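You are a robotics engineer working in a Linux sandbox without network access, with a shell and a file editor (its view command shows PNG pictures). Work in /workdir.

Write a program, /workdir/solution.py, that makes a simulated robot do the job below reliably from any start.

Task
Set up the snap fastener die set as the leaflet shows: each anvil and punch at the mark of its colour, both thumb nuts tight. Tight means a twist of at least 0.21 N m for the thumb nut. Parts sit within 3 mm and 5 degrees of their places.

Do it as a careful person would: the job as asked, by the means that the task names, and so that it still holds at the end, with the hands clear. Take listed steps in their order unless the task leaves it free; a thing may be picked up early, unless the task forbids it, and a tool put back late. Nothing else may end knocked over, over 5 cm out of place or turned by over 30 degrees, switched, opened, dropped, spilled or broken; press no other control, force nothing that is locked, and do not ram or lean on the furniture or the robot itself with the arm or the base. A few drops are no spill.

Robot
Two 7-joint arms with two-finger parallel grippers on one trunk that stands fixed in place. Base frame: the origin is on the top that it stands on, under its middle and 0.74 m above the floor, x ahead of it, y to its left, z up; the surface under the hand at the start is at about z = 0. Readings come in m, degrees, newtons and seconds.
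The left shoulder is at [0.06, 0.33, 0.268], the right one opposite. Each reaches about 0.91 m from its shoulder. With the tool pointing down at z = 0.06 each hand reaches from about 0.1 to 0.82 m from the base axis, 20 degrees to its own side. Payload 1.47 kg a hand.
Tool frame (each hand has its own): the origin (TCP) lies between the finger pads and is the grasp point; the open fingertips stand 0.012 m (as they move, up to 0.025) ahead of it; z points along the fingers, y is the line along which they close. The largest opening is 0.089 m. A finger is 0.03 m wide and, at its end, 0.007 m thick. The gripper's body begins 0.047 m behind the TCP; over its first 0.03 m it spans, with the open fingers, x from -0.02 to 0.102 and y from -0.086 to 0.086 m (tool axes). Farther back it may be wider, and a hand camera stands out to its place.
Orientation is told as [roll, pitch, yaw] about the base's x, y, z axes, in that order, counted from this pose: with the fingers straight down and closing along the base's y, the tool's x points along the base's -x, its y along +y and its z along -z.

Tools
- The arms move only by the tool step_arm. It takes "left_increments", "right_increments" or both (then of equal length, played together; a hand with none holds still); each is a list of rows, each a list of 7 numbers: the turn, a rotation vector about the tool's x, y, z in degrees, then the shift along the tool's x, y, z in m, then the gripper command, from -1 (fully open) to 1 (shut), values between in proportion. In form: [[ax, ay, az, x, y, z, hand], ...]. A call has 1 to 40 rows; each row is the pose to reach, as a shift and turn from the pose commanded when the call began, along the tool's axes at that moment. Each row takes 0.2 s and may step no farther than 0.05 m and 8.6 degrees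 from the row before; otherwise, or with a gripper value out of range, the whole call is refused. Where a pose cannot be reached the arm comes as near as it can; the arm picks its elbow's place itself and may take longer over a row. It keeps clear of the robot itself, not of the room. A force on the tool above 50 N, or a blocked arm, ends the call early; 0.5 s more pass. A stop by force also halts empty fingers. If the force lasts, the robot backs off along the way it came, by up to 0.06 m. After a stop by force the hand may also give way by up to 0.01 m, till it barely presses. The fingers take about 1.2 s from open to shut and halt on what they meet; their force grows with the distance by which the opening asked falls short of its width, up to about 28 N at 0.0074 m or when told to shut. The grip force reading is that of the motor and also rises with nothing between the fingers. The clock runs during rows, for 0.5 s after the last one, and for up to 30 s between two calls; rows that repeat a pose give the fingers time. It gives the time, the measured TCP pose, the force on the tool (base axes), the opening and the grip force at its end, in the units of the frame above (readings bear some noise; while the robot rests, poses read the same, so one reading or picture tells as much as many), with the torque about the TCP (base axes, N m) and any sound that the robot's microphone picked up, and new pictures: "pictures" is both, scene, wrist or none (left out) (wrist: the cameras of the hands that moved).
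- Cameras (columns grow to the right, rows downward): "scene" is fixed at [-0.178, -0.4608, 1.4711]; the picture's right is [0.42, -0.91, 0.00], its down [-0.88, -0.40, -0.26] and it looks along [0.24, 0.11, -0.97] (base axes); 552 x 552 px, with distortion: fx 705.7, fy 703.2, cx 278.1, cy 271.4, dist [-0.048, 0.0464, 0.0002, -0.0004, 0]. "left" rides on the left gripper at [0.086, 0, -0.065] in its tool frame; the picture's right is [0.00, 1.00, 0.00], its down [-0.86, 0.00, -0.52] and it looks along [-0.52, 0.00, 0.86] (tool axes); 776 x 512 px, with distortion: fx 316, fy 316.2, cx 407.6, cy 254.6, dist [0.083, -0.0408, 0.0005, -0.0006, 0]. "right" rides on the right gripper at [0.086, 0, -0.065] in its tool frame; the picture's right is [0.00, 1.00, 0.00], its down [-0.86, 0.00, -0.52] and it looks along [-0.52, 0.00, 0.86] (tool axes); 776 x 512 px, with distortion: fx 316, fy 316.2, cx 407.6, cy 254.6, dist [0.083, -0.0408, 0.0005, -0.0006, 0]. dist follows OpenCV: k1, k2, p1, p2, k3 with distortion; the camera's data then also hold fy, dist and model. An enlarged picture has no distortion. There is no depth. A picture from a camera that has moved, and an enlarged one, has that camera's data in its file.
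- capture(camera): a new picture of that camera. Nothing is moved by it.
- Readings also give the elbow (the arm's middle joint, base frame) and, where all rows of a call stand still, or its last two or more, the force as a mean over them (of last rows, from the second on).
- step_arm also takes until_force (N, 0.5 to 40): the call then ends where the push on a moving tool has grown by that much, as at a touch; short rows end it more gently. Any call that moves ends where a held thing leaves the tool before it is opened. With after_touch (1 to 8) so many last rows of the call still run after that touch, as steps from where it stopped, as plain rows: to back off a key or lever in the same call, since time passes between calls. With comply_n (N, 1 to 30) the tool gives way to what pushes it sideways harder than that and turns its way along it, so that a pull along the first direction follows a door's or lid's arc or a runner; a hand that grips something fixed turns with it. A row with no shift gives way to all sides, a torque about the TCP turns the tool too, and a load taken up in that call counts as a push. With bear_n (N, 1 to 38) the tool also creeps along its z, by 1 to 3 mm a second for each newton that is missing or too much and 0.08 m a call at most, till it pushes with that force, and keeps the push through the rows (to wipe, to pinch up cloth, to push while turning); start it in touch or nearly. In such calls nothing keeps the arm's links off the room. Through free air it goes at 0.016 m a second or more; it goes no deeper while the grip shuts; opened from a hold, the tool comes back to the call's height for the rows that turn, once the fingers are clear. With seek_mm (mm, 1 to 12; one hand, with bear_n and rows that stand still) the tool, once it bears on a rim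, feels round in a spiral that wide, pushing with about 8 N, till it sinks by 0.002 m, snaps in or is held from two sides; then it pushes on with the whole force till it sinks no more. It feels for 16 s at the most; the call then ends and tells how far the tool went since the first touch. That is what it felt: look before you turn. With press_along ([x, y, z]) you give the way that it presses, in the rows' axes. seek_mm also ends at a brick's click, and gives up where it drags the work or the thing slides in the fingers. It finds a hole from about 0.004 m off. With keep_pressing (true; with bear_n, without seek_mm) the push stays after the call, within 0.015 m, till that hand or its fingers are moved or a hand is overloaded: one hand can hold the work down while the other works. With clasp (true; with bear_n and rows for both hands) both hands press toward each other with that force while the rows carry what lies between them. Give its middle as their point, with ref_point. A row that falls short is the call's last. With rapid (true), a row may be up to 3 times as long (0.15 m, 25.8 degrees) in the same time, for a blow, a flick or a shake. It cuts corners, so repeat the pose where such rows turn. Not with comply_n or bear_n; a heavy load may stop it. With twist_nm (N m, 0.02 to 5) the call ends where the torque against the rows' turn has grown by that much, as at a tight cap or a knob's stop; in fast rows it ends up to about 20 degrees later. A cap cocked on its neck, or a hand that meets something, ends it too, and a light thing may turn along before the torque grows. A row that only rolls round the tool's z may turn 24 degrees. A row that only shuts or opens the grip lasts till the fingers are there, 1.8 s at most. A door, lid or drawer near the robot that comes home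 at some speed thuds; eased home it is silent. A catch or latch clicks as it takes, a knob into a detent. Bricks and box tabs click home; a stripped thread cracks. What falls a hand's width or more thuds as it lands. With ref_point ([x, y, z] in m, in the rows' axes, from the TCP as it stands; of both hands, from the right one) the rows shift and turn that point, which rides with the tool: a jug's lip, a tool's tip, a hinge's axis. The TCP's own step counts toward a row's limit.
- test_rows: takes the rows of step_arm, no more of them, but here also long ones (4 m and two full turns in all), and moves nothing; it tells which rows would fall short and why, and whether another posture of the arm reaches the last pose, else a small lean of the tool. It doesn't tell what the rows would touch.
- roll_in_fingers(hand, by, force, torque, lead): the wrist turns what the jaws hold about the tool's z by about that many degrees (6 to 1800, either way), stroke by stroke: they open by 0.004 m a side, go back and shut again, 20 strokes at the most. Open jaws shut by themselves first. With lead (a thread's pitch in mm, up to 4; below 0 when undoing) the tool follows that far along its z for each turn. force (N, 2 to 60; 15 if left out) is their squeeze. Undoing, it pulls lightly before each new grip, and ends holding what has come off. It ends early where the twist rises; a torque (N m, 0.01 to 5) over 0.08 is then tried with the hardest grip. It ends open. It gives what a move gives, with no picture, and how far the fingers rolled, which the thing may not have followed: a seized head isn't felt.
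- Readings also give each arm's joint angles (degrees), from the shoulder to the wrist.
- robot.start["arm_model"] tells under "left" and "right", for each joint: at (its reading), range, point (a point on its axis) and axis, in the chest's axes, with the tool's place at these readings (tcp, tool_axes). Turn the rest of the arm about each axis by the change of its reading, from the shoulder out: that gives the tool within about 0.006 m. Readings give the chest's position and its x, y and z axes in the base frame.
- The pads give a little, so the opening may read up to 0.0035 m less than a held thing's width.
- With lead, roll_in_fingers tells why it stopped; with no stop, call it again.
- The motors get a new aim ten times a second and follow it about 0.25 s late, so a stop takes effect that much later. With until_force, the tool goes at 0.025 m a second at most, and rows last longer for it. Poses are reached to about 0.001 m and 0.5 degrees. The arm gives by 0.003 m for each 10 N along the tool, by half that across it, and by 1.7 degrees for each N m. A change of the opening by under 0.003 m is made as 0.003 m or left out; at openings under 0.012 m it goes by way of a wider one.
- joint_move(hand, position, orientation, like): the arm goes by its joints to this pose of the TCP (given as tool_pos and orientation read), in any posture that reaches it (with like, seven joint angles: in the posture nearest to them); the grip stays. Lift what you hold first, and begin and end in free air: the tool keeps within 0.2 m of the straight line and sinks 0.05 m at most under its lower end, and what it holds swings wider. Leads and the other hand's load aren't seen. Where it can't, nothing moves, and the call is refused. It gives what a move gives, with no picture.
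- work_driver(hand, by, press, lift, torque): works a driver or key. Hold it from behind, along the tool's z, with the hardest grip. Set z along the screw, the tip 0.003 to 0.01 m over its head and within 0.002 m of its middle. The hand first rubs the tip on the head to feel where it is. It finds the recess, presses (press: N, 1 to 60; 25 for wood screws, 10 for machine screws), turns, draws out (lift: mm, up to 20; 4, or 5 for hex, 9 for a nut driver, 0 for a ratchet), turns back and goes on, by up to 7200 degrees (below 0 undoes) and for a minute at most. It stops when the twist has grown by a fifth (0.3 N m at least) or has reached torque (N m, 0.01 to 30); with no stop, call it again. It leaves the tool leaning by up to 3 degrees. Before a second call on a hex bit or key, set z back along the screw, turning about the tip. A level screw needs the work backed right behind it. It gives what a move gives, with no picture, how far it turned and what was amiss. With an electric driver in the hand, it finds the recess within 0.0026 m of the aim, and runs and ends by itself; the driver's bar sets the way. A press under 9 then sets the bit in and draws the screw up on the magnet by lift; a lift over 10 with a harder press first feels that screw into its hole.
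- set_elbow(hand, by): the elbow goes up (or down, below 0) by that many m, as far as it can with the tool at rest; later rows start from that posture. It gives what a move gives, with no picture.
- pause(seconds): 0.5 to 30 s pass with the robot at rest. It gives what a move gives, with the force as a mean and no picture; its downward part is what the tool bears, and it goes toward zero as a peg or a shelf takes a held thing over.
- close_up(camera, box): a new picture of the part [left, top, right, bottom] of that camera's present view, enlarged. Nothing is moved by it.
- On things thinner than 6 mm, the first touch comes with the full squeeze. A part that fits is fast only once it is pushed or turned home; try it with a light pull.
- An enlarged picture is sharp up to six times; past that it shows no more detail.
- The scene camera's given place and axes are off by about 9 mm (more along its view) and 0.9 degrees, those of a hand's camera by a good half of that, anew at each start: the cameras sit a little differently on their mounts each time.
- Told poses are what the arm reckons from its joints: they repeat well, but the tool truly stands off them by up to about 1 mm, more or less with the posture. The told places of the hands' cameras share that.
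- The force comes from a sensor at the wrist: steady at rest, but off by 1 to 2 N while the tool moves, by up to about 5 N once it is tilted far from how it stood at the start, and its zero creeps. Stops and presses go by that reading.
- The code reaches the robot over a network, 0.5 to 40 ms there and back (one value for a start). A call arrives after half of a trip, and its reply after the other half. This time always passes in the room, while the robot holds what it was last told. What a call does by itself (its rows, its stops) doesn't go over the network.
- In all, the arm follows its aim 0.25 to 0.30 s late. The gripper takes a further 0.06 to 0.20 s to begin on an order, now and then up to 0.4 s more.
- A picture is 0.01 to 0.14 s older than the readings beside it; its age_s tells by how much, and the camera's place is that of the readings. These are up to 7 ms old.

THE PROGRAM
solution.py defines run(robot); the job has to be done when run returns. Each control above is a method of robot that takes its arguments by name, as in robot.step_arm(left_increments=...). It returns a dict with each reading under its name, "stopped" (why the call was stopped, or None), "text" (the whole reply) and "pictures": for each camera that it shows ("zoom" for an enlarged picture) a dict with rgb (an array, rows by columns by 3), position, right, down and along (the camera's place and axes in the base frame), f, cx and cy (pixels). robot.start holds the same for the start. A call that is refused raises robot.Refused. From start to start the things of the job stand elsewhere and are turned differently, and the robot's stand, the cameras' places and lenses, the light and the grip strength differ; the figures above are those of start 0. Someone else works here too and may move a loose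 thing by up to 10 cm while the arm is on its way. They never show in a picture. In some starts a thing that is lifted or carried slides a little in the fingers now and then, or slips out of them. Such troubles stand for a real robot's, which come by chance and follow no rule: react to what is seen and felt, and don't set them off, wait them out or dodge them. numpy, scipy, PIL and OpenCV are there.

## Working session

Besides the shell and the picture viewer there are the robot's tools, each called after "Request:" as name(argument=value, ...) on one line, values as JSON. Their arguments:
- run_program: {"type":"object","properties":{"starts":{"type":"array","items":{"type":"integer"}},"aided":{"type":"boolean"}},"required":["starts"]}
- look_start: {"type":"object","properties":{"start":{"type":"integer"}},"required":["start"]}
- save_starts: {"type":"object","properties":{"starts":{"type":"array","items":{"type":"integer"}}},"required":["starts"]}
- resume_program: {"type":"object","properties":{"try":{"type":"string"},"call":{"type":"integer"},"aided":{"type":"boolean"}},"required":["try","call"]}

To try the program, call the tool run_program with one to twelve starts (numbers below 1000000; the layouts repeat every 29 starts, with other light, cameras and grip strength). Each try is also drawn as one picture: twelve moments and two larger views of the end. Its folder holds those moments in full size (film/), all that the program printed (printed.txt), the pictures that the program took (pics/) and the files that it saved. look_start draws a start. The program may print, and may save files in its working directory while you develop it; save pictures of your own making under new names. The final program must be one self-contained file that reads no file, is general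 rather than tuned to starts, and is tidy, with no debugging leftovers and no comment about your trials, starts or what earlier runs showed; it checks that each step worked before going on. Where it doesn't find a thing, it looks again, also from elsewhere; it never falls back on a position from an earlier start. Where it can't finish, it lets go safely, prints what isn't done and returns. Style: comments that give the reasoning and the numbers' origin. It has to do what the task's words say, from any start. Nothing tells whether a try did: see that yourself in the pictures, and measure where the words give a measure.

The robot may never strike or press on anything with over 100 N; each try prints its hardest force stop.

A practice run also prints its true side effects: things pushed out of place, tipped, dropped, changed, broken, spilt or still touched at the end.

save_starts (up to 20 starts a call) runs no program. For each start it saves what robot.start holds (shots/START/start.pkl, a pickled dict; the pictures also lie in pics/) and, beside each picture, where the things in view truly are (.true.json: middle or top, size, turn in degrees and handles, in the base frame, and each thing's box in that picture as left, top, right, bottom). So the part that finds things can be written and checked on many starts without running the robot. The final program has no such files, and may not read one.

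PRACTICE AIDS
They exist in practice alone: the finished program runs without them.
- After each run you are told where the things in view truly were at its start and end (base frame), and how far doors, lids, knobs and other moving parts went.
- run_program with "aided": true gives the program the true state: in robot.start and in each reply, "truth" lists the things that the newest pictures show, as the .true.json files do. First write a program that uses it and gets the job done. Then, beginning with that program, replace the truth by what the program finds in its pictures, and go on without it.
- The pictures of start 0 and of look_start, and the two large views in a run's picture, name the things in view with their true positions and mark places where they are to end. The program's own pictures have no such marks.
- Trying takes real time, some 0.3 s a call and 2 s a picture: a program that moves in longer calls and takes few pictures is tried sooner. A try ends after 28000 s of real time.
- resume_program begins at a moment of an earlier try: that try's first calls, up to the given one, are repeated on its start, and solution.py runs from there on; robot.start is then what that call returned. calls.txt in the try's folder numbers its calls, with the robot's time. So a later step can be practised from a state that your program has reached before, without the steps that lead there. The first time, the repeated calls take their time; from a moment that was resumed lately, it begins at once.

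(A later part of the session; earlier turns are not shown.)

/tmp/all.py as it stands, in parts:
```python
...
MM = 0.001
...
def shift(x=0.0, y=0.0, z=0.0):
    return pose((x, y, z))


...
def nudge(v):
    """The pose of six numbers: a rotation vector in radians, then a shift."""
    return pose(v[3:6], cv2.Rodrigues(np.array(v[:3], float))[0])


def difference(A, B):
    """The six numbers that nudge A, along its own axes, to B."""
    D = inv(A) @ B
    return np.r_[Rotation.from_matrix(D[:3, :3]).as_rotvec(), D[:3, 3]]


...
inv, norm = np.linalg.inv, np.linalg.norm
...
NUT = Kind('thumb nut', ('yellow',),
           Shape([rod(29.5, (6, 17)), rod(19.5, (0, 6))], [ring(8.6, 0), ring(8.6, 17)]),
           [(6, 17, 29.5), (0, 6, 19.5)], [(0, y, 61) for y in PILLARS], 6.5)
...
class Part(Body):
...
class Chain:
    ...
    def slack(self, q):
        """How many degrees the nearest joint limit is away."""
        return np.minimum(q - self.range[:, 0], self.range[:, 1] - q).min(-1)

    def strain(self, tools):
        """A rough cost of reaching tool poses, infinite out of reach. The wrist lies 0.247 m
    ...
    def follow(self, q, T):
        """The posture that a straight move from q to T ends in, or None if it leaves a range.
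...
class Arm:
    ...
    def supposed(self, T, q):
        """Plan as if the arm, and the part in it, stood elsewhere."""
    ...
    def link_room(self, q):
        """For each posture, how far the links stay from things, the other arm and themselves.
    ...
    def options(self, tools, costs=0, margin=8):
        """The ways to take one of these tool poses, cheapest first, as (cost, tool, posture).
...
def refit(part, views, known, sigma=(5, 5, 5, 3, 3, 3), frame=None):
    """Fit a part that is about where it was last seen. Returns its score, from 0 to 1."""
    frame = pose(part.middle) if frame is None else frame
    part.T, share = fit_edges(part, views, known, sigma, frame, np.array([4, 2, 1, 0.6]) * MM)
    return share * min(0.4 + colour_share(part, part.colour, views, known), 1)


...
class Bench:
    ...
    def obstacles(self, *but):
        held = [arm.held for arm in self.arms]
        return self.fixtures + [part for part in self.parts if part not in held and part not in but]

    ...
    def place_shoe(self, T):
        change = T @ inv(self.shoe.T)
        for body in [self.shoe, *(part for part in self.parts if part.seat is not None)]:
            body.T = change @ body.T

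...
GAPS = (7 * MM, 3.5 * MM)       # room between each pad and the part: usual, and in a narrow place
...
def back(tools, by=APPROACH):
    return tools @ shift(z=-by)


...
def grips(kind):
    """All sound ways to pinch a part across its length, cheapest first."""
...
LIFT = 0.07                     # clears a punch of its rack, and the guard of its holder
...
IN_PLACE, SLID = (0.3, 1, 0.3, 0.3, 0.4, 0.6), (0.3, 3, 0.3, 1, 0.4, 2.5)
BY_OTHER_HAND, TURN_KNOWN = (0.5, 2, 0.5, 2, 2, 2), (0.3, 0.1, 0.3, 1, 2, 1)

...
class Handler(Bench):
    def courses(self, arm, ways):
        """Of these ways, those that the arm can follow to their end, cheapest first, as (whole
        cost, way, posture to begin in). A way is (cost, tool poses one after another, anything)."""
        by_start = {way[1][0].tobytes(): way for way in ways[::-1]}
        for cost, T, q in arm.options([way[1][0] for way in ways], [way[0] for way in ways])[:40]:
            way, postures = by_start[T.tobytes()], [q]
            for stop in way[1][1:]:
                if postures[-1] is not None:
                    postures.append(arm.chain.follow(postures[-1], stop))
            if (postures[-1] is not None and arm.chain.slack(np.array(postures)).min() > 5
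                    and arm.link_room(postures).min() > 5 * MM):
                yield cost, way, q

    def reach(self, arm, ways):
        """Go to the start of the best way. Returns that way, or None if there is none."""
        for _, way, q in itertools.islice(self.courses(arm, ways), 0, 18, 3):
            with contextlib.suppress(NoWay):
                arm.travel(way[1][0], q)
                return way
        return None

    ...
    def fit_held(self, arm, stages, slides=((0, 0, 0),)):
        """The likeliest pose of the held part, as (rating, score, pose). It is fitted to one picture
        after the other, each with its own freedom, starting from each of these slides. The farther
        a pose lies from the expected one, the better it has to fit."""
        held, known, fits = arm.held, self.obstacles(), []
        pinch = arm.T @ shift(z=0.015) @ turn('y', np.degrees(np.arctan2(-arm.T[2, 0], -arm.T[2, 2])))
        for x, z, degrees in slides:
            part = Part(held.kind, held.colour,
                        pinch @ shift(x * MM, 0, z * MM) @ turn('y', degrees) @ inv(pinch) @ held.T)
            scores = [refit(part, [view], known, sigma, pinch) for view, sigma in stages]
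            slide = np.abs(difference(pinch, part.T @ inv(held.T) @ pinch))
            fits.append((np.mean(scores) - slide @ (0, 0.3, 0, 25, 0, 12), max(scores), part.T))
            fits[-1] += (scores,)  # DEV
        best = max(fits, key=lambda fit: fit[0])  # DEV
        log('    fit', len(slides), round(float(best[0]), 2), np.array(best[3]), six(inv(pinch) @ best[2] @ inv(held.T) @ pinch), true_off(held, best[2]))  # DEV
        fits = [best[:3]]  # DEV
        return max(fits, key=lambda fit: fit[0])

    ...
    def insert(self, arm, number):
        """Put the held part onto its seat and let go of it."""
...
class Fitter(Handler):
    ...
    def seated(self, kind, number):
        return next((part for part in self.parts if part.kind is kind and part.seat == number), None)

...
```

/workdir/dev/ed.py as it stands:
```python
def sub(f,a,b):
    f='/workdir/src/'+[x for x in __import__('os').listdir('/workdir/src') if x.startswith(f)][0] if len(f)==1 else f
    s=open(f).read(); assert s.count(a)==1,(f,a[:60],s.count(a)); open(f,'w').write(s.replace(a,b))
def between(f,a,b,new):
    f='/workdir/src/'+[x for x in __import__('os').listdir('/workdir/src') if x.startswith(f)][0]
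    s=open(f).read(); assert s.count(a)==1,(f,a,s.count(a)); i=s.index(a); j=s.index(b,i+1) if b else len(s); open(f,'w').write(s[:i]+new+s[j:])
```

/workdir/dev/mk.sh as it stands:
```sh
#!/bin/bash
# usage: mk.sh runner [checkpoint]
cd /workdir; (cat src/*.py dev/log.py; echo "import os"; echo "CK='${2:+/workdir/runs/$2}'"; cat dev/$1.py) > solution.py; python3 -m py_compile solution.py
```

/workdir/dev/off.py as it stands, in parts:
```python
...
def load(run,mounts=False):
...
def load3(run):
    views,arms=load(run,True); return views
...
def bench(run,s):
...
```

```bash
cd /workdir && cat > /tmp/e.py <<'EOF'
import sys; sys.path.insert(0,'dev')
from ed import *
between('j','    def courses(self, arm, ways):','    def reach(self','''    def courses(self, arm, ways):
        """Of these ways, those that the arm can follow to their end, cheapest first, as (whole
        cost, way, posture to begin in). A way is (cost, tool poses one after another, anything).
        The posture is chosen for that pose of a way which strains the arm most."""
        hardest = [way[1][np.argmax(arm.chain.strain(np.array(way[1])))] for way in ways]
        by_pose = {T.tobytes(): way for T, way in zip(hardest[::-1], ways[::-1])}
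        for cost, T, q in arm.options(hardest, [way[0] for way in ways])[:40]:
            way, postures = by_pose[T.tobytes()], [q]
            for stop in way[1]:
                if postures[-1] is not None:
                    postures.append(arm.chain.follow(postures[-1], stop))
            if (postures[-1] is not None and arm.chain.slack(np.array(postures)).min() > 5
                    and arm.link_room(postures).min() > 5 * MM):
                yield cost, way, postures[1]

''')
between('j','        for x, z, degrees in slides:','            fits[-1] += (scores,)','''        for x, z, degrees in slides:
            slide, scores = (0, np.radians(degrees), 0, x * MM, 0, z * MM), []
            for view, sigma in stages:
                part = Part(held.kind, held.colour, pinch @ nudge(slide) @ inv(pinch) @ held.T)
                scores.append(refit(part, [view], known, sigma, pinch))
                slide = difference(pinch, part.T @ inv(held.T) @ pinch) * (0, 1, 0, 1, 0, 1)
            fits.append((np.mean(scores) - np.abs(slide) @ (0, 0.3, 0, 25, 0, 12), max(scores), part.T))
''')
sub('j','(0.3, 0.1, 0.3, 1, 2, 1)','(0.3, 0.1, 0.3, 1, 0.4, 1)')
EOF
python3 /tmp/e.py && cat > dev/t61.py <<'EOF'
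from off import *
def old(self, arm, ways):
        by_start = {way[1][0].tobytes(): way for way in ways[::-1]}
        for cost, T, q in arm.options([way[1][0] for way in ways], [way[0] for way in ways])[:40]:
            way, postures = by_start[T.tobytes()], [q]
            for stop in way[1][1:]:
                if postures[-1] is not None:
                    postures.append(arm.chain.follow(postures[-1], stop))
            if (postures[-1] is not None and arm.chain.slack(np.array(postures)).min() > 5
                    and arm.link_room(postures).min() > 5 * MM):
                yield cost, way, q
b=bench('040_start348',460)
b.fixtures=b.fixtures[:2]; b.parts=[p for p in b.parts if p.seat is not None]
grip = next(grip for grip in grips(NUT) if grip.slant == 0 and abs(grip.tool[1, 3]) < MM)
offers = [(0, grip._replace(tool=twin @ grip.tool), GAPS[0], None) for twin in NUT.spins]
for x in (0.245,0.295):
  for y in (-0.26,-0.21,-0.16,-0.11,0.09,0.14,0.19,0.24):
    T=b.shoe.T.copy(); T[:2,3]=x,y; b.place_shoe(T)
    for n in (0,1):
        nut=b.seated(NUT,n); known=b.obstacles(nut); out=[]
        for arm in b.arms:
            ways=[]
            for offer in offers:
                cost,g,gap,_=offer; tool=nut.T@g.tool
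                ways.append((cost,[back(tool), tool, shift(z=LIFT) @ tool],offer))
            with arm.other.supposed(*arm.other.parked), arm.supposed(*arm.parked):
                o=list(old(b,arm,ways)); cs=list(b.courses(arm,ways))
                out.append((len(o),len(cs),cs and np.round(cs[0][2]).astype(int).tolist()))
        print(x,y,n,out)
EOF
cd dev && python3 t61.py; python3 - <<'EOF'
import json
d=json.load(open('/workdir/allt.json'))
print(type(d), list(d)[:3] if isinstance(d,dict) else len(d))
EOF
```

```text
0.245 -0.26 0 [(0, 0, []), (0, 35, [58, -98, -47, 165, -49, 108, -43])]
0.245 -0.26 1 [(40, 40, [59, 14, 11, 110, -3, 56, -19]), (40, 40, [9, -49, 32, 162, 26, 65, -55])]
0.245 -0.21 0 [(0, 0, []), (0, 35, [73, -97, -46, 165, -49, 107, -73])]
0.245 -0.21 1 [(40, 40, [52, 6, 15, 121, -2, 53, -37]), (40, 40, [17, -38, 32, 157, 22, 59, -58])]
0.245 -0.16 0 [(40, 40, [69, 32, 5, 83, -3, 65, -16]), (0, 35, [75, -82, -44, 166, -43, 93, -69])]
0.245 -0.16 1 [(40, 40, [25, -3, 39, 131, 3, 52, -28]), (40, 40, [21, -28, 34, 150, 18, 55, -139])]
0.245 -0.11 0 [(40, 40, [61, 22, 12, 98, -5, 61, -1]), (40, 40, [8, -57, 24, 166, 21, 70, -61])]
0.245 -0.11 1 [(40, 40, [52, -11, 9, 140, 2, 51, -31]), (40, 40, [23, -18, 36, 143, 13, 52, -40])]
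0.245 0.09 0 [(40, 40, [51, -12, 10, 139, 3, 52, -31]), (40, 40, [23, -19, 35, 142, 13, 54, -55])]
0.245 0.09 1 [(40, 40, [55, -50, -18, 165, -15, 64, -40]), (40, 40, [42, 22, 32, 103, -14, 59, -115])]
0.245 0.14 0 [(40, 40, [54, -20, 3, 147, 1, 53, -34]), (40, 40, [11, -11, 51, 134, 10, 53, -49])]
0.245 0.14 1 [(0, 34, [75, -74, -43, 166, -41, 85, -25]), (40, 40, [48, 32, 31, 89, -17, 64, -22])]
0.245 0.19 0 [(40, 40, [48, -30, 4, 154, 2, 55, -25]), (40, 40, [-2, 5, 69, 125, -5, 54, -49])]
0.245 0.19 1 [(0, 17, [81, -99, -49, 165, -52, 109, -22]), (40, 40, [56, 41, 26, 72, -18, 70, 83])]
0.245 0.24 0 [(40, 40, [49, -39, -3, 160, -2, 59, -28]), (40, 40, [13, 19, 60, 114, -19, 58, -82])]
0.245 0.24 1 [(0, 0, []), (40, 40, [63, 57, 27, 45, -23, 82, 68])]
0.295 -0.26 0 [(0, 0, []), (40, 40, [-12, -48, 4, 164, 4, 63, -55])]
0.295 -0.26 1 [(40, 40, [60, 18, 5, 105, -2, 57, -25]), (40, 40, [1, -38, 33, 156, 23, 59, -58])]
0.295 -0.21 0 [(40, 40, [67, 49, 5, 55, -4, 77, 86]), (40, 40, [-8, -49, 13, 164, 11, 64, -79])]
0.295 -0.21 1 [(40, 40, [57, 10, 5, 116, -1, 54, -28]), (40, 40, [5, -30, 37, 151, 21, 56, -49])]
0.295 -0.16 0 [(40, 40, [68, 35, 0, 77, 0, 68, -37]), (40, 40, [-9, -49, 25, 163, 20, 65, -16])]
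0.295 -0.16 1 [(40, 40, [37, 2, 22, 126, -1, 52, -31]), (40, 40, [6, -22, 41, 145, 18, 54, -55])]
0.295 -0.11 0 [(40, 40, [61, 26, 6, 92, -3, 62, -37]), (40, 40, [-4, -45, 29, 160, 23, 63, -52])]
0.295 -0.11 1 [(40, 40, [38, -6, 17, 135, 2, 51, -37]), (40, 40, [4, -14, 49, 138, 13, 52, -61])]
0.295 0.09 0 [(40, 40, [39, -7, 16, 134, 2, 53, -37]), (40, 40, [5, -14, 47, 137, 13, 54, -16])]
0.295 0.09 1 [(40, 40, [44, -37, -13, 159, -9, 57, -37]), (40, 40, [31, 29, 42, 97, -21, 62, -55])]
0.295 0.14 0 [(40, 40, [49, -14, 2, 142, 1, 53, -25]), (40, 40, [9, -3, 48, 129, 3, 53, -49])]
0.295 0.14 1 [(40, 40, [51, -47, -29, 162, -24, 63, -34]), (40, 40, [49, 34, 25, 84, -15, 66, -58])]
0.295 0.19 0 [(40, 40, [42, -22, 3, 149, 1, 54, -31]), (40, 40, [10, 9, 52, 120, -9, 55, -52])]
0.295 0.19 1 [(40, 40, [33, -49, -23, 164, -19, 64, -49]), (40, 40, [56, 45, 21, 65, -16, 73, -28])]
0.295 0.24 0 [(40, 40, [44, -30, -5, 154, -3, 56, -34]), (40, 40, [12, 24, 58, 109, -23, 60, -55])]
0.295 0.24 1 [(40, 40, [21, -50, -23, 165, -19, 64, -46]), (0, 0, [])]
<class 'dict'> ['0', '1', '2']
```

```bash
cd /workdir && cat > dev/t62.py <<'EOF'
from off import *
import off
def true_off(*a): return ''
off.true_off=true_off
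for run in sorted(glob.glob('/workdir/runs/040_*')):
    run=os.path.basename(run); V=load3(run); print('##',run)
    for i in range(len(V)-1):
        s=V[i].meta['state']; a,c=V[i],V[i+1]
        if a.meta['held'] and c.meta['other_held'] and not c.meta['held'] and a.arm is not c.arm and np.allclose(a.tool,c.meta['other'],atol=2e-3):
            b=bench(run,s); arm=[x for x in b.arms if x.held][0]
            print(i,arm.held)
            b.fit_held(arm,[(a,IN_PLACE)])
            b.fit_held(arm,[(c,BY_OTHER_HAND),(a,TURN_KNOWN)])
EOF
cd dev && python3 t62.py 2>&1 | cut -c1-110
```

```text
## 040_start303
112 blue punch
    fit 1 0.94 [0.94] [-0.11 -0.01 -0.02  0.25 -0.2   0.01] 
    fit 1 0.91 [0.93 0.9 ] [-0.02  0.31 -0.01  0.25 -0.22 -0.13] 
147 yellow finger guard
    fit 1 0.6 [0.61] [ 0.03  0.94  0.08  0.32  0.18 -0.36] 
    fit 1 0.71 [0.85 0.61] [-0.02  0.03  0.14  0.28  0.13 -0.93] 
149 yellow finger guard
    fit 1 0.56 [0.58] [ 0.02  1.03 -0.16  0.03 -0.6  -1.01] 
    fit 1 0.64 [0.79 0.54] [-0.    0.01 -0.19  0.57 -0.6  -0.64] 
## 040_start304
109 blue punch
    fit 1 0.96 [0.97] [-0.05  0.03 -0.01  0.1  -0.21 -0.08] 
    fit 1 0.91 [0.88 0.95] [-0.05  0.09 -0.01  0.09 -0.2  -0.17] 
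114 red punch
    fit 1 0.76 [0.77] [ 0.01 -0.28  0.   -0.23  0.05  0.09] 
    fit 1 0.81 [0.71 0.93] [-0.11  0.1   0.   -0.24  0.05  0.05] 
119 yellow finger guard
    fit 1 0.87 [0.88] [-0.    0.68 -0.07  0.24 -0.18  0.11] 
    fit 1 0.69 [0.53 0.99] [-0.12  0.06 -0.01  0.73 -0.28  3.58] 
## 040_start305
132 blue punch
    fit 1 0.93 [0.93] [-0.01  0.   -0.03 -0.   -0.06 -0.29] 
    fit 1 0.9 [0.88 0.93] [-0.01 -0.47  0.14 -0.04 -0.04 -0.47] 
144 yellow finger guard
    fit 1 0.99 [1.] [ 0.13 -0.14 -0.08  0.17 -0.39  0.14] 
    fit 1 0.79 [0.7  0.94] [-0.11 -0.61 -0.17  1.05 -0.3   0.57] 
## 040_start306
110 green punch
    fit 1 0.8 [0.81] [ 0.02  0.03  0.   -0.24  0.37  0.06] 
    fit 1 0.79 [0.78 0.81] [ 0.01 -0.07  0.01 -0.22  0.37  0.11] 
119 red punch
    fit 1 0.82 [0.82] [-0.07  0.03 -0.01  0.2  -0.34  0.24] 
    fit 1 0.86 [0.9  0.83] [ 0.04 -0.57 -0.01  0.19 -0.35  0.24] 
124 yellow finger guard
    fit 1 0.68 [0.68] [ 0.07  0.43 -0.06 -0.11 -0.12 -0.33] 
    fit 1 0.7 [0.71 0.7 ] [ 0.07  0.18 -0.05 -0.2  -0.13 -0.04] 
## 040_start307
105 green punch
    fit 1 0.97 [0.98] [-0.01  0.    0.    0.5   0.14 -0.43] 
    fit 1 0.79 [0.62 1.  ] [-0.05 -0.38  0.    0.5   0.16 -0.51] 
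110 blue punch
    fit 1 0.74 [0.74] [ 0.08  0.02 -0.    0.06  0.07 -0.33] 
    fit 1 0.79 [0.88 0.73] [ 0.06  0.51 -0.   -0.12  0.07 -0.29] 
114 red punch
    fit 1 0.66 [0.67] [ 0.02 -0.02 -0.   -0.05  0.07  0.37] 
    fit 1 0.76 [0.87 0.67] [ 0.02  0.04 -0.   -0.1   0.06  0.38] 
116 red punch
    fit 1 0.69 [0.69] [-0.05 -0.3  -0.   -0.04  0.16 -0.22] 
    fit 1 0.75 [0.88 0.67] [-0.04  0.32 -0.   -0.64  0.16 -0.26] 
121 yellow finger guard
    fit 1 0.99 [1.] [ 0.06  0.33 -0.06  0.19 -0.37 -0.06] 
    fit 1 0.84 [0.71 1.  ] [ 0.03 -0.15 -0.08  0.52 -0.36  0.34] 
## 040_start308
119 red punch
    fit 1 0.97 [0.98] [-0.29 -0.63 -0.01  0.01 -0.24  0.33] 
    fit 1 0.9 [0.85 0.96] [-0.25 -0.18 -0.    0.02 -0.26  0.46] 
124 yellow finger guard
    fit 1 0.79 [0.8] [ 0.11  0.   -0.05  0.3  -0.02 -0.1 ] 
    fit 1 0.76 [0.71 0.84] [ 0.11 -0.33  0.02  0.56 -0.07  0.29] 
## 040_start309
117 blue punch
    fit 1 0.83 [0.85] [-0.04 -0.25  0.06  0.23 -0.57  0.27] 
    fit 1 0.82 [0.84 0.82] [-0.04 -0.64 -0.04  0.2  -0.59  0.15] 
129 yellow finger guard
    fit 1 0.89 [0.9] [-0.05 -0.07  0.01  0.2   0.3  -0.32] 
    fit 1 0.81 [0.73 0.92] [-0.03 -0.67 -0.04  0.48  0.35  0.04] 
## 040_start348
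140 blue punch
    fit 1 0.93 [0.96] [ 0.   -1.37 -0.    0.42  0.08  0.75] 
    fit 1 0.77 [0.65 0.96] [-0.03 -1.51  0.    0.48  0.05  0.97] 
145 yellow finger guard
    fit 1 0.96 [0.97] [-0.    0.05  0.07  0.    0.62 -0.33] 
    fit 1 0.84 [0.7 1. ] [ 0.03 -0.83  0.07  0.32  0.63  0.15] 
```

```bash
cd /workdir && python3 - <<'EOF'
import json
d=json.load(open('/workdir/allt.json'))
for k,v in d.items():
    g=[t for t in (v if isinstance(v,list) else v.values()) if 'guard' in str(t)][:1]
    print(k,str(g)[:100])
EOF
```

```text
0 [{'name': 'finger guard', 'centre': [0.375, 0.14, 0.035], 'size': [0.14, 0.005, 0.06], 'yaw': -90.0,
1 [{'name': 'finger guard', 'centre': [0.425, 0.19, 0.035], 'size': [0.14, 0.005, 0.06], 'yaw': -90.0,
2 [{'name': 'finger guard', 'centre': [0.425, 0.39, 0.035], 'size': [0.14, 0.005, 0.06], 'yaw': -90.0,
3 [{'name': 'finger guard', 'centre': [0.425, 0.29, 0.035], 'size': [0.14, 0.005, 0.06], 'yaw': -90.0,
4 [{'name': 'finger guard', 'centre': [0.425, 0.39, 0.035], 'size': [0.14, 0.005, 0.06], 'yaw': -90.0,
5 [{'name': 'finger guard', 'centre': [0.425, 0.39, 0.035], 'size': [0.14, 0.005, 0.06], 'yaw': -90.0,
6 [{'name': 'finger guard', 'centre': [0.425, 0.29, 0.035], 'size': [0.14, 0.005, 0.06], 'yaw': -90.0,
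7 [{'name': 'finger guard', 'centre': [0.425, 0.19, 0.035], 'size': [0.14, 0.005, 0.06], 'yaw': -90.0,
8 [{'name': 'finger guard', 'centre': [0.375, 0.29, 0.035], 'size': [0.14, 0.005, 0.06], 'yaw': -90.0,
9 [{'name': 'finger guard', 'centre': [0.425, 0.24, 0.035], 'size': [0.14, 0.005, 0.06], 'yaw': -90.0,
10 [{'name': 'finger guard', 'centre': [0.425, 0.34, 0.035], 'size': [0.14, 0.005, 0.06], 'yaw': -90.0,
11 [{'name': 'finger guard', 'centre': [0.425, 0.49, 0.035], 'size': [0.14, 0.005, 0.06], 'yaw': -90.0,
12 [{'name': 'finger guard', 'centre': [0.425, 0.39, 0.035], 'size': [0.14, 0.005, 0.06], 'yaw': -90.0,
13 [{'name': 'finger guard', 'centre': [0.375, 0.44, 0.035], 'size': [0.14, 0.005, 0.06], 'yaw': -90.0,
14 [{'name': 'finger guard', 'centre': [0.425, 0.19, 0.035], 'size': [0.14, 0.005, 0.06], 'yaw': -90.0,
15 [{'name': 'finger guard', 'centre': [0.425, 0.19, 0.035], 'size': [0.14, 0.005, 0.06], 'yaw': -90.0,
16 [{'name': 'finger guard', 'centre': [0.425, 0.29, 0.035], 'size': [0.14, 0.005, 0.06], 'yaw': -90.0,
17 [{'name': 'finger guard', 'centre': [0.425, 0.39, 0.035], 'size': [0.14, 0.005, 0.06], 'yaw': -90.0,
18 [{'name': 'finger guard', 'centre': [0.425, 0.39, 0.035], 'size': [0.14, 0.005, 0.06], 'yaw': -90.0,
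19 [{'name': 'finger guard', 'centre': [0.425, 0.29, 0.035], 'size': [0.14, 0.005, 0.06], 'yaw': -90.0,
```

```bash
cd /workdir && dev/mk.sh run_work && md5sum solution.py
```

```text
d225da5531aac4bb16fcc9428a86981d  solution.py
```

Request:
run_program(starts=[310,311,312,313,314,315,316,317,318,377])

```text
start 310: the program ran to its end; ended at 1675 s after 731 calls; force stops 0; side effects: none; picture: runs/041_start310/film.png
truly, at the start (base frame, m): anvil middle [0.149, 0.115, 0.013], turned 57.0 degrees; punch middle [0.296, 0.131, 0.01], turned 28.0 degrees; urethane spring middle [0.171, -0.042, 0.01], turned -75.0 degrees; anvil middle [0.255, 0.16, 0.019], turned -90.0 degrees; punch middle [0.34, 0.318, 0.01], turned -102.0 degrees; urethane spring middle [0.379, -0.286, 0.01], turned -71.0 degrees; anvil middle [0.176, 0.296, 0.013], turned -57.0 degrees; punch middle [0.426, 0.1, 0.01], turned -12.0 degrees; urethane spring middle [0.204, -0.192, 0.01], turned 109.0 degrees; cloth fence middle [0.404, -0.023, 0.008], turned -50.0 degrees; guide plate middle [0.306, -0.527, 0.01], turned -176.0 degrees; pillar spacer middle [0.393, -0.137, 0.02], turned 52.0 degrees; pillar spacer middle [0.46, -0.408, 0.02], turned 77.0 degrees; finger guard middle [0.425, 0.29, 0.035], turned -90.0 degrees; thumb nut middle [0.23, -0.376, 0.009], turned 35.0 degrees; thumb nut middle [0.29, -0.423, 0.009], turned 24.0 degrees
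truly, at the end (base frame, m): anvil middle [0.295, -0.015, 0.021], turned 34.0 degrees; punch middle [0.295, -0.014, 0.078], turned -37.0 degrees; urethane spring middle [0.295, -0.015, 0.084], turned -136.0 degrees; anvil middle [0.295, -0.06, 0.021], turned 78.0 degrees; punch middle [0.295, -0.059, 0.078], turned -111.0 degrees; urethane spring middle [0.295, -0.104, 0.084], turned -43.0 degrees; anvil middle [0.295, -0.105, 0.021], turned 15.0 degrees; punch middle [0.295, -0.104, 0.078], turned -52.0 degrees; urethane spring middle [0.296, -0.059, 0.084], turned 124.0 degrees; cloth fence middle [0.331, -0.06, 0.028], turned -90.0 degrees; guide plate middle [0.295, -0.059, 0.07], turned -90.0 degrees; pillar spacer middle [0.295, -0.16, 0.04], turned 66.0 degrees; pillar spacer middle [0.295, 0.04, 0.04], turned 151.0 degrees; finger guard middle [0.251, -0.06, 0.06], turned -90.0 degrees; thumb nut middle [0.295, -0.16, 0.083], turned 44.0 degrees; thumb nut middle [0.295, 0.04, 0.083], turned 63.0 degrees
The blue anvil: it cannot be seated from this grip.
The red anvil: the fingers missed it.
The black pillar spacer: it is not where it was.
The orange urethane spring: it has slipped out.
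due []

start 311: the program ran to its end; ended at 1528 s after 648 calls; force stops 0; side effects: none; picture: runs/041_start311/film.png
truly, at the start (base frame, m): anvil middle [0.255, 0.21, 0.019], turned -90.0 degrees; punch middle [0.366, 0.137, 0.01], turned 7.0 degrees; urethane spring middle [0.511, -0.234, 0.01], turned 59.0 degrees; anvil middle [0.167, 0.077, 0.013], turned 81.0 degrees; punch middle [0.272, 0.37, 0.01], turned -47.0 degrees; urethane spring middle [0.335, -0.355, 0.01], turned -53.0 degrees; anvil middle [0.055, 0.2, 0.013], turned 114.0 degrees; punch middle [0.369, 0.239, 0.01], turned 160.0 degrees; urethane spring middle [0.413, -0.43, 0.01], turned 22.0 degrees; cloth fence middle [0.469, 0.036, 0.008], turned -103.0 degrees; guide plate middle [0.405, -0.236, 0.01], turned -92.0 degrees; pillar spacer middle [0.189, -0.109, 0.02], turned 146.0 degrees; pillar spacer middle [0.15, -0.183, 0.02], turned -155.0 degrees; finger guard middle [0.425, 0.29, 0.035], turned -90.0 degrees; thumb nut middle [0.152, -0.376, 0.009], turned -121.0 degrees; thumb nut middle [0.406, -0.505, 0.009], turned -7.0 degrees
truly, at the end (base frame, m): anvil middle [0.295, -0.015, 0.021], turned -120.0 degrees; punch middle [0.296, -0.015, 0.078], turned -54.0 degrees; urethane spring middle [0.295, -0.105, 0.084], turned 75.0 degrees; anvil middle [0.295, -0.06, 0.021], turned 55.0 degrees; punch middle [0.295, -0.06, 0.078], turned -66.0 degrees; urethane spring middle [0.296, -0.059, 0.084], turned -9.0 degrees; anvil middle [0.295, -0.105, 0.021], turned -155.0 degrees; punch middle [0.295, -0.105, 0.078], turned -114.0 degrees; urethane spring middle [0.295, -0.015, 0.084], turned 81.0 degrees; cloth fence middle [0.331, -0.06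, 0.028], turned -90.0 degrees; guide plate middle [0.295, -0.06, 0.07], turned -90.0 degrees; pillar spacer middle [0.295, -0.16, 0.04], turned 147.0 degrees; pillar spacer middle [0.295, 0.04, 0.04], turned -125.0 degrees; finger guard middle [0.251, -0.06, 0.06], turned 90.0 degrees; thumb nut middle [0.295, -0.16, 0.083], turned -129.0 degrees; thumb nut middle [0.295, 0.04, 0.083], turned 54.0 degrees
The black pillar spacer: it is not where it was.
The yellow thumb nut: it has slipped out.
The blue punch: it has slipped out.
due []

start 312: the program ran to its end; ended at 1466 s after 573 calls; force stops 0; side effects: none; picture: runs/041_start312/film.png
truly, at the start (base frame, m): anvil middle [0.14, 0.004, 0.013], turned -78.0 degrees; punch middle [0.305, -0.001, 0.011], turned -169.0 degrees; urethane spring middle [0.401, -0.09, 0.01], turned -107.0 degrees; anvil middle [0.171, -0.091, 0.013], turned -31.0 degrees; punch middle [0.335, 0.16, 0.038], turned -90.0 degrees; urethane spring middle [0.547, -0.402, 0.01], turned -6.0 degrees; anvil middle [0.174, 0.178, 0.013], turned -26.0 degrees; punch middle [0.335, 0.11, 0.038], turned -90.0 degrees; urethane spring middle [0.318, -0.417, 0.01], turned -137.0 degrees; cloth fence middle [0.121, -0.145, 0.008], turned -93.0 degrees; guide plate middle [0.425, -0.268, 0.01], turned -109.0 degrees; pillar spacer middle [0.404, -0.432, 0.02], turned 50.0 degrees; pillar spacer middle [0.337, -0.653, 0.02], turned -31.0 degrees; finger guard middle [0.425, 0.19, 0.035], turned -90.0 degrees; thumb nut middle [0.277, -0.479, 0.009], turned 8.0 degrees; thumb nut middle [0.185, -0.556, 0.009], turned 93.0 degrees
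truly, at the end (base frame, m): anvil middle [0.295, -0.115, 0.021], turned -109.0 degrees; punch middle [0.295, -0.115, 0.078], turned -141.0 degrees; urethane spring middle [0.295, -0.205, 0.084], turned -134.0 degrees; anvil middle [0.295, -0.16, 0.021], turned -16.0 degrees; punch middle [0.295, -0.159, 0.078], turned -120.0 degrees; urethane spring middle [0.294, -0.115, 0.084], turned 32.0 degrees; anvil middle [0.295, -0.205, 0.021], turned -78.0 degrees; punch middle [0.295, -0.204, 0.078], turned -135.0 degrees; urethane spring middle [0.295, -0.16, 0.084], turned -91.0 degrees; cloth fence middle [0.331, -0.16, 0.028], turned -90.0 degrees; guide plate middle [0.295, -0.16, 0.07], turned -90.0 degrees; pillar spacer middle [0.295, -0.26, 0.04], turned 80.0 degrees; pillar spacer middle [0.295, -0.06, 0.04], turned 60.0 degrees; finger guard middle [0.251, -0.16, 0.06], turned -90.0 degrees; thumb nut middle [0.295, -0.26, 0.083], turned 56.0 degrees; thumb nut middle [0.295, -0.06, 0.083], turned 162.0 degrees
The red punch: it has slipped out.
due []

start 313: the program ran to its end; ended at 1505 s after 622 calls; force stops 0; side effects: none; picture: runs/041_start313/film.png
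truly, at the start (base frame, m): anvil middle [0.173, 0.226, 0.013], turned -52.0 degrees; punch middle [0.339, 0.197, 0.01], turned -148.0 degrees; urethane spring middle [0.162, -0.013, 0.01], turned -8.0 degrees; anvil middle [0.295, 0.232, 0.011], turned -88.0 degrees; punch middle [0.389, 0.36, 0.01], turned -148.0 degrees; anvil middle [0.266, 0.439, 0.013], turned -56.0 degrees; punch middle [0.335, 0.31, 0.038], turned -90.0 degrees; urethane spring middle [0.101, -0.059, 0.01], turned -27.0 degrees; cloth fence middle [0.436, 0.166, 0.008], turned -92.0 degrees; guide plate middle [0.467, -0.066, 0.01], turned -91.0 degrees; pillar spacer middle [0.354, -0.119, 0.02], turned 61.0 degrees; pillar spacer middle [0.4, -0.007, 0.02], turned -119.0 degrees; finger guard middle [0.425, 0.39, 0.035], turned -90.0 degrees; thumb nut middle [0.154, -0.201, 0.009], turned -135.0 degrees; thumb nut middle [0.284, -0.32, 0.009], turned 126.0 degrees; leaflet middle [0.616, 0.078, 0.133], turned -90.0 degrees
truly, at the end (base frame, m): anvil middle [0.295, 0.085, 0.021], turned -13.0 degrees; punch middle [0.294, 0.085, 0.078], turned 52.0 degrees; urethane spring middle [0.295, -0.005, 0.084], turned -7.0 degrees; anvil middle [0.295, 0.04, 0.021], turned -27.0 degrees; punch middle [0.294, 0.04, 0.078], turned -64.0 degrees; urethane spring middle [0.295, 0.085, 0.084], turned 70.0 degrees; anvil middle [0.295, -0.005, 0.021], turned -96.0 degrees; punch middle [0.295, -0.005, 0.078], turned -135.0 degrees; urethane spring middle [0.295, 0.04, 0.084], turned -103.0 degrees; cloth fence middle [0.331, 0.04, 0.028], turned -90.0 degrees; guide plate middle [0.295, 0.04, 0.07], turned -90.0 degrees; pillar spacer middle [0.295, 0.14, 0.04], turned 106.0 degrees; pillar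 spacer middle [0.295, -0.06, 0.04], turned -134.0 degrees; finger guard middle [0.251, 0.04, 0.06], turned -90.0 degrees; thumb nut middle [0.295, -0.06, 0.083], turned 142.0 degrees; thumb nut middle [0.295, 0.14, 0.083], turned 69.0 degrees
due []

start 314: the program ran to its end; ended at 1639 s after 665 calls; force stops 0; side effects: none; picture: runs/041_start314/film.png
truly, at the start (base frame, m): anvil middle [0.141, 0.154, 0.013], turned -7.0 degrees; punch middle [0.373, 0.049, 0.01], turned -6.0 degrees; urethane spring middle [0.359, -0.114, 0.01], turned -143.0 degrees; anvil middle [0.143, 0.077, 0.013], turned 111.0 degrees; punch middle [0.276, 0.278, 0.01], turned 87.0 degrees; urethane spring middle [0.107, -0.071, 0.01], turned -147.0 degrees; punch middle [0.246, 0.176, 0.01], turned 4.0 degrees; urethane spring middle [0.329, -0.573, 0.01], turned 108.0 degrees; cloth fence middle [0.418, 0.172, 0.008], turned -96.0 degrees; guide plate middle [0.336, -0.367, 0.01], turned -136.0 degrees; pillar spacer middle [0.176, -0.379, 0.02], turned 64.0 degrees; pillar spacer middle [0.084, -0.201, 0.02], turned 39.0 degrees; finger guard middle [0.375, 0.24, 0.035], turned -90.0 degrees; thumb nut middle [0.304, -0.526, 0.009], turned 93.0 degrees; leaflet middle [0.567, -0.122, 0.133], turned -89.0 degrees
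truly, at the end (base frame, m): anvil middle [0.245, -0.066, 0.021], turned 123.0 degrees; punch middle [0.246, -0.065, 0.078], turned -50.0 degrees; urethane spring middle [0.245, -0.155, 0.084], turned -144.0 degrees; anvil middle [0.245, -0.11, 0.021], turned 66.0 degrees; punch middle [0.245, -0.11, 0.078], turned -69.0 degrees; urethane spring middle [0.246, -0.11, 0.084], turned -134.0 degrees; anvil middle [0.245, -0.155, 0.021], turned -166.0 degrees; punch middle [0.245, -0.155, 0.078], turned -111.0 degrees; urethane spring middle [0.246, -0.065, 0.084], turned -164.0 degrees; cloth fence middle [0.28, -0.11, 0.028], turned 90.0 degrees; guide plate middle [0.245, -0.11, 0.07], turned -90.0 degrees; pillar spacer middle [0.245, -0.01, 0.04], turned 18.0 degrees; pillar spacer middle [0.245, -0.21, 0.04], turned 24.0 degrees; finger guard middle [0.201, -0.111, 0.06], turned -90.0 degrees; thumb nut middle [0.245, -0.21, 0.083], turned 97.0 degrees; thumb nut middle [0.245, -0.01, 0.083], turned 159.0 degrees
due []

start 315: the program ran to its end; ended at 1391 s after 591 calls; force stops 0; side effects: none; picture: runs/041_start315/film.png
truly, at the start (base frame, m): anvil middle [0.287, 0.251, 0.01], turned -105.0 degrees; punch middle [0.418, 0.155, 0.01], turned -28.0 degrees; urethane spring middle [0.182, -0.046, 0.01], turned -14.0 degrees; anvil middle [0.174, 0.092, 0.013], turned 122.0 degrees; punch middle [0.297, 0.311, 0.01], turned -174.0 degrees; urethane spring middle [0.469, -0.061, 0.01], turned -102.0 degrees; anvil middle [0.183, 0.276, 0.013], turned 50.0 degrees; punch middle [0.335, 0.26, 0.038], turned -90.0 degrees; urethane spring middle [0.481, -0.265, 0.01], turned -78.0 degrees; cloth fence middle [0.429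, 0.027, 0.008], turned -34.0 degrees; guide plate middle [0.405, -0.252, 0.01], turned -94.0 degrees; pillar spacer middle [0.146, -0.205, 0.02], turned 79.0 degrees; pillar spacer middle [0.295, -0.272, 0.02], turned -33.0 degrees; finger guard middle [0.425, 0.34, 0.035], turned -90.0 degrees; thumb nut middle [0.239, -0.327, 0.009], turned 54.0 degrees; thumb nut middle [0.493, -0.331, 0.009], turned -159.0 degrees
truly, at the end (base frame, m): anvil middle [0.295, 0.035, 0.021], turned 26.0 degrees; punch middle [0.295, 0.036, 0.078], turned -47.0 degrees; urethane spring middle [0.295, -0.055, 0.084], turned -29.0 degrees; anvil middle [0.295, -0.01, 0.021], turned 122.0 degrees; punch middle [0.295, -0.01, 0.078], turned 4.0 degrees; urethane spring middle [0.295, -0.01, 0.084], turned -105.0 degrees; anvil middle [0.295, -0.055, 0.021], turned 143.0 degrees; punch middle [0.295, -0.055, 0.078], turned -135.0 degrees; urethane spring middle [0.295, 0.036, 0.084], turned -41.0 degrees; cloth fence middle [0.331, -0.01, 0.028], turned -90.0 degrees; guide plate middle [0.295, -0.01, 0.07], turned -90.0 degrees; pillar spacer middle [0.295, -0.11, 0.04], turned 137.0 degrees; pillar spacer middle [0.295, 0.09, 0.04], turned 102.0 degrees; finger guard middle [0.251, -0.01, 0.06], turned -90.0 degrees; thumb nut middle [0.295, -0.11, 0.083], turned 77.0 degrees; thumb nut middle [0.295, 0.09, 0.083], turned -90.0 degrees
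The blue punch: it has slipped out.
due []

start 316: the program ran to its end; ended at 1724 s after 701 calls; force stops 0; side effects: none; picture: runs/041_start316/film.png
truly, at the start (base frame, m): anvil middle [0.255, 0.31, 0.019], turned -90.0 degrees; punch middle [0.415, 0.128, 0.01], turned -51.0 degrees; urethane spring middle [0.369, -0.125, 0.01], turned 72.0 degrees; anvil middle [0.176, 0.113, 0.013], turned 47.0 degrees; punch middle [0.335, 0.36, 0.038], turned -90.0 degrees; urethane spring middle [0.104, -0.211, 0.01], turned -14.0 degrees; anvil middle [0.155, 0.26, 0.013], turned 172.0 degrees; punch middle [0.335, 0.31, 0.038], turned -90.0 degrees; urethane spring middle [0.292, -0.382, 0.01], turned -30.0 degrees; cloth fence middle [0.333, 0.483, 0.008], turned -80.0 degrees; guide plate middle [0.419, -0.301, 0.01], turned 87.0 degrees; pillar spacer middle [0.058, -0.074, 0.02], turned -89.0 degrees; pillar spacer middle [0.164, -0.184, 0.02], turned 142.0 degrees; finger guard middle [0.425, 0.39, 0.035], turned -90.0 degrees; thumb nut middle [0.31, -0.175, 0.009], turned 179.0 degrees; thumb nut middle [0.234, -0.223, 0.009], turned 137.0 degrees
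truly, at the end (base frame, m): anvil middle [0.295, 0.085, 0.021], turned -105.0 degrees; punch middle [0.295, 0.086, 0.078], turned -72.0 degrees; urethane spring middle [0.295, -0.004, 0.084], turned 62.0 degrees; anvil middle [0.295, 0.04, 0.021], turned 33.0 degrees; punch middle [0.295, 0.04, 0.078], turned -135.0 degrees; urethane spring middle [0.296, 0.04, 0.084], turned -104.0 degrees; anvil middle [0.295, -0.005, 0.021], turned -125.0 degrees; punch middle [0.295, -0.005, 0.078], turned -120.0 degrees; urethane spring middle [0.295, 0.086, 0.084], turned -47.0 degrees; cloth fence middle [0.331, 0.04, 0.028], turned -90.0 degrees; guide plate middle [0.295, 0.041, 0.07], turned 90.0 degrees; pillar spacer middle [0.296, 0.14, 0.04], turned -118.0 degrees; pillar spacer middle [0.295, -0.06, 0.04], turned 157.0 degrees; finger guard middle [0.251, 0.04, 0.06], turned -90.0 degrees; thumb nut middle [0.295, -0.06, 0.083], turned -159.0 degrees; thumb nut middle [0.295, 0.14, 0.083], turned 173.0 degrees
due []

start 317: the program ran to its end; ended at 1289 s after 567 calls; force stops 0; side effects: none; picture: runs/041_start317/film.png
truly, at the start (base frame, m): anvil middle [0.113, 0.234, 0.013], turned 17.0 degrees; punch middle [0.296, 0.089, 0.01], turned 69.0 degrees; urethane spring middle [0.325, -0.275, 0.01], turned 2.0 degrees; anvil middle [0.165, -0.011, 0.013], turned -23.0 degrees; punch middle [0.335, 0.26, 0.038], turned -90.0 degrees; urethane spring middle [0.243, -0.268, 0.01], turned 47.0 degrees; anvil middle [0.255, 0.26, 0.019], turned -90.0 degrees; punch middle [0.39, 0.209, 0.01], turned -53.0 degrees; urethane spring middle [0.328, -0.344, 0.01], turned -170.0 degrees; cloth fence middle [0.432, -0.077, 0.008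], turned 165.0 degrees; guide plate middle [0.401, -0.279, 0.01], turned -95.0 degrees; pillar spacer middle [0.14, -0.135, 0.02], turned -29.0 degrees; pillar spacer middle [0.463, -0.224, 0.02], turned -140.0 degrees; finger guard middle [0.425, 0.29, 0.035], turned -90.0 degrees; thumb nut middle [0.176, -0.238, 0.009], turned 49.0 degrees; thumb nut middle [0.228, -0.351, 0.009], turned 46.0 degrees
truly, at the end (base frame, m): anvil middle [0.295, -0.015, 0.021], turned -91.0 degrees; punch middle [0.296, -0.015, 0.078], turned 69.0 degrees; urethane spring middle [0.296, -0.06, 0.084], turned 16.0 degrees; anvil middle [0.295, -0.06, 0.021], turned -36.0 degrees; punch middle [0.295, -0.06, 0.078], turned -120.0 degrees; urethane spring middle [0.295, -0.106, 0.084], turned 62.0 degrees; anvil middle [0.295, -0.105, 0.021], turned -120.0 degrees; punch middle [0.295, -0.105, 0.078], turned 93.0 degrees; urethane spring middle [0.295, -0.015, 0.084], turned -142.0 degrees; cloth fence middle [0.331, -0.06, 0.028], turned 90.0 degrees; guide plate middle [0.295, -0.06, 0.07], turned -90.0 degrees; pillar spacer middle [0.295, -0.161, 0.04], turned -14.0 degrees; pillar spacer middle [0.295, 0.04, 0.04], turned -95.0 degrees; finger guard middle [0.251, -0.061, 0.06], turned -90.0 degrees; thumb nut middle [0.295, -0.16, 0.083], turned 56.0 degrees; thumb nut middle [0.295, 0.04, 0.083], turned -23.0 degrees
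due []

start 318: the program ran to its end; ended at 858 s after 428 calls; force stops 0; side effects: none; picture: runs/041_start318/film.png
truly, at the start (base frame, m): anvil middle [0.038, 0.116, 0.013], turned 169.0 degrees; punch middle [0.354, 0.127, 0.034], turned -135.0 degrees; urethane spring middle [0.255, -0.445, 0.01], turned 32.0 degrees; anvil middle [0.19, 0.053, 0.013], turned 64.0 degrees; punch middle [0.231, 0.311, 0.01], turned -86.0 degrees; urethane spring middle [0.461, -0.155, 0.01], turned -170.0 degrees; anvil middle [0.174, 0.263, 0.013], turned -61.0 degrees; punch middle [0.36, 0.205, 0.032], turned 179.0 degrees; urethane spring middle [0.264, -0.361, 0.01], turned -5.0 degrees; cloth fence middle [0.414, 0.026, 0.008], turned -139.0 degrees; guide plate middle [0.288, -0.282, 0.01], turned -7.0 degrees; pillar spacer middle [0.464, -0.108, 0.02], turned 30.0 degrees; pillar spacer middle [0.167, -0.44, 0.02], turned 166.0 degrees; finger guard middle [0.425, 0.29, 0.035], turned -90.0 degrees; thumb nut middle [0.189, -0.373, 0.009], turned -116.0 degrees; thumb nut middle [0.239, -0.494, 0.009], turned -4.0 degrees
truly, at the end (base frame, m): anvil middle [0.295, -0.015, 0.021], turned -179.0 degrees; punch middle [0.354, 0.127, 0.034], turned -135.0 degrees; urethane spring middle [0.255, -0.445, 0.01], turned 32.0 degrees; anvil middle [0.295, -0.06, 0.021], turned 49.0 degrees; punch middle [0.231, 0.311, 0.01], turned -86.0 degrees; urethane spring middle [0.461, -0.155, 0.01], turned -170.0 degrees; anvil middle [0.295, -0.105, 0.021], turned -19.0 degrees; punch middle [0.36, 0.205, 0.032], turned 179.0 degrees; urethane spring middle [0.264, -0.361, 0.01], turned -5.0 degrees; cloth fence middle [0.331, -0.06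, 0.028], turned 90.0 degrees; guide plate middle [0.288, -0.282, 0.01], turned -7.0 degrees; pillar spacer middle [0.464, -0.108, 0.02], turned 30.0 degrees; pillar spacer middle [0.295, -0.16, 0.04], turned -178.0 degrees; finger guard middle [0.425, 0.29, 0.035], turned -90.0 degrees; thumb nut middle [0.189, -0.373, 0.009], turned -116.0 degrees; thumb nut middle [0.239, -0.494, 0.009], turned -4.0 degrees
due [('pillar spacer', 1), ('guide plate', 0), ('thumb nut', 0), ('thumb nut', 1), ('urethane spring', 0), ('urethane spring', 1), ('urethane spring', 2), ('punch', 0), ('punch', 1), ('punch', 2), ('finger guard', 0)]

start 377: the program ran to its end; ended at 1653 s after 684 calls; force stops 0; side effects: none; picture: runs/041_start377/film.png
truly, at the start (base frame, m): anvil middle [0.205, 0.06, 0.019], turned -90.0 degrees; punch middle [0.308, -0.072, 0.034], turned 10.0 degrees; urethane spring middle [0.401, -0.296, 0.01], turned 118.0 degrees; anvil middle [0.117, -0.024, 0.013], turned -116.0 degrees; punch middle [0.322, 0.072, 0.01], turned -178.0 degrees; urethane spring middle [0.266, -0.62, 0.01], turned -147.0 degrees; anvil middle [0.115, 0.118, 0.013], turned 78.0 degrees; punch middle [0.285, 0.06, 0.038], turned -90.0 degrees; urethane spring middle [0.263, -0.418, 0.01], turned 123.0 degrees; cloth fence middle [0.377, -0.018, 0.008], turned -91.0 degrees; guide plate middle [0.402, -0.546, 0.01], turned -121.0 degrees; pillar spacer middle [0.377, -0.342, 0.02], turned 172.0 degrees; pillar spacer middle [0.082, -0.502, 0.02], turned -11.0 degrees; finger guard middle [0.375, 0.14, 0.035], turned -90.0 degrees; thumb nut middle [0.261, -0.479, 0.009], turned -33.0 degrees; thumb nut middle [0.141, -0.536, 0.009], turned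 103.0 degrees
truly, at the end (base frame, m): anvil middle [0.245, -0.165, 0.021], turned -105.0 degrees; punch middle [0.245, -0.165, 0.078], turned -41.0 degrees; urethane spring middle [0.245, -0.255, 0.084], turned 103.0 degrees; anvil middle [0.245, -0.21, 0.021], turned -56.0 degrees; punch middle [0.245, -0.21, 0.078], turned 51.0 degrees; urethane spring middle [0.246, -0.164, 0.084], turned -59.0 degrees; anvil middle [0.245, -0.255, 0.021], turned -170.0 degrees; punch middle [0.246, -0.255, 0.078], turned -15.0 degrees; urethane spring middle [0.246, -0.21, 0.084], turned 166.0 degrees; cloth fence middle [0.281, -0.21, 0.028], turned 90.0 degrees; guide plate middle [0.246, -0.21, 0.07], turned 90.0 degrees; pillar spacer middle [0.245, -0.31, 0.04], turned -128.0 degrees; finger guard middle [0.201, -0.21, 0.06], turned 90.0 degrees; thumb nut middle [0.245, -0.31, 0.083], turned 8.0 degrees; thumb nut middle [0.245, -0.11, 0.083], turned -160.0 degrees
The yellow finger guard: it cannot be seated from this grip.
The yellow finger guard: it cannot be seated from this grip.
The yellow finger guard: it cannot be seated from this grip.
due []
```

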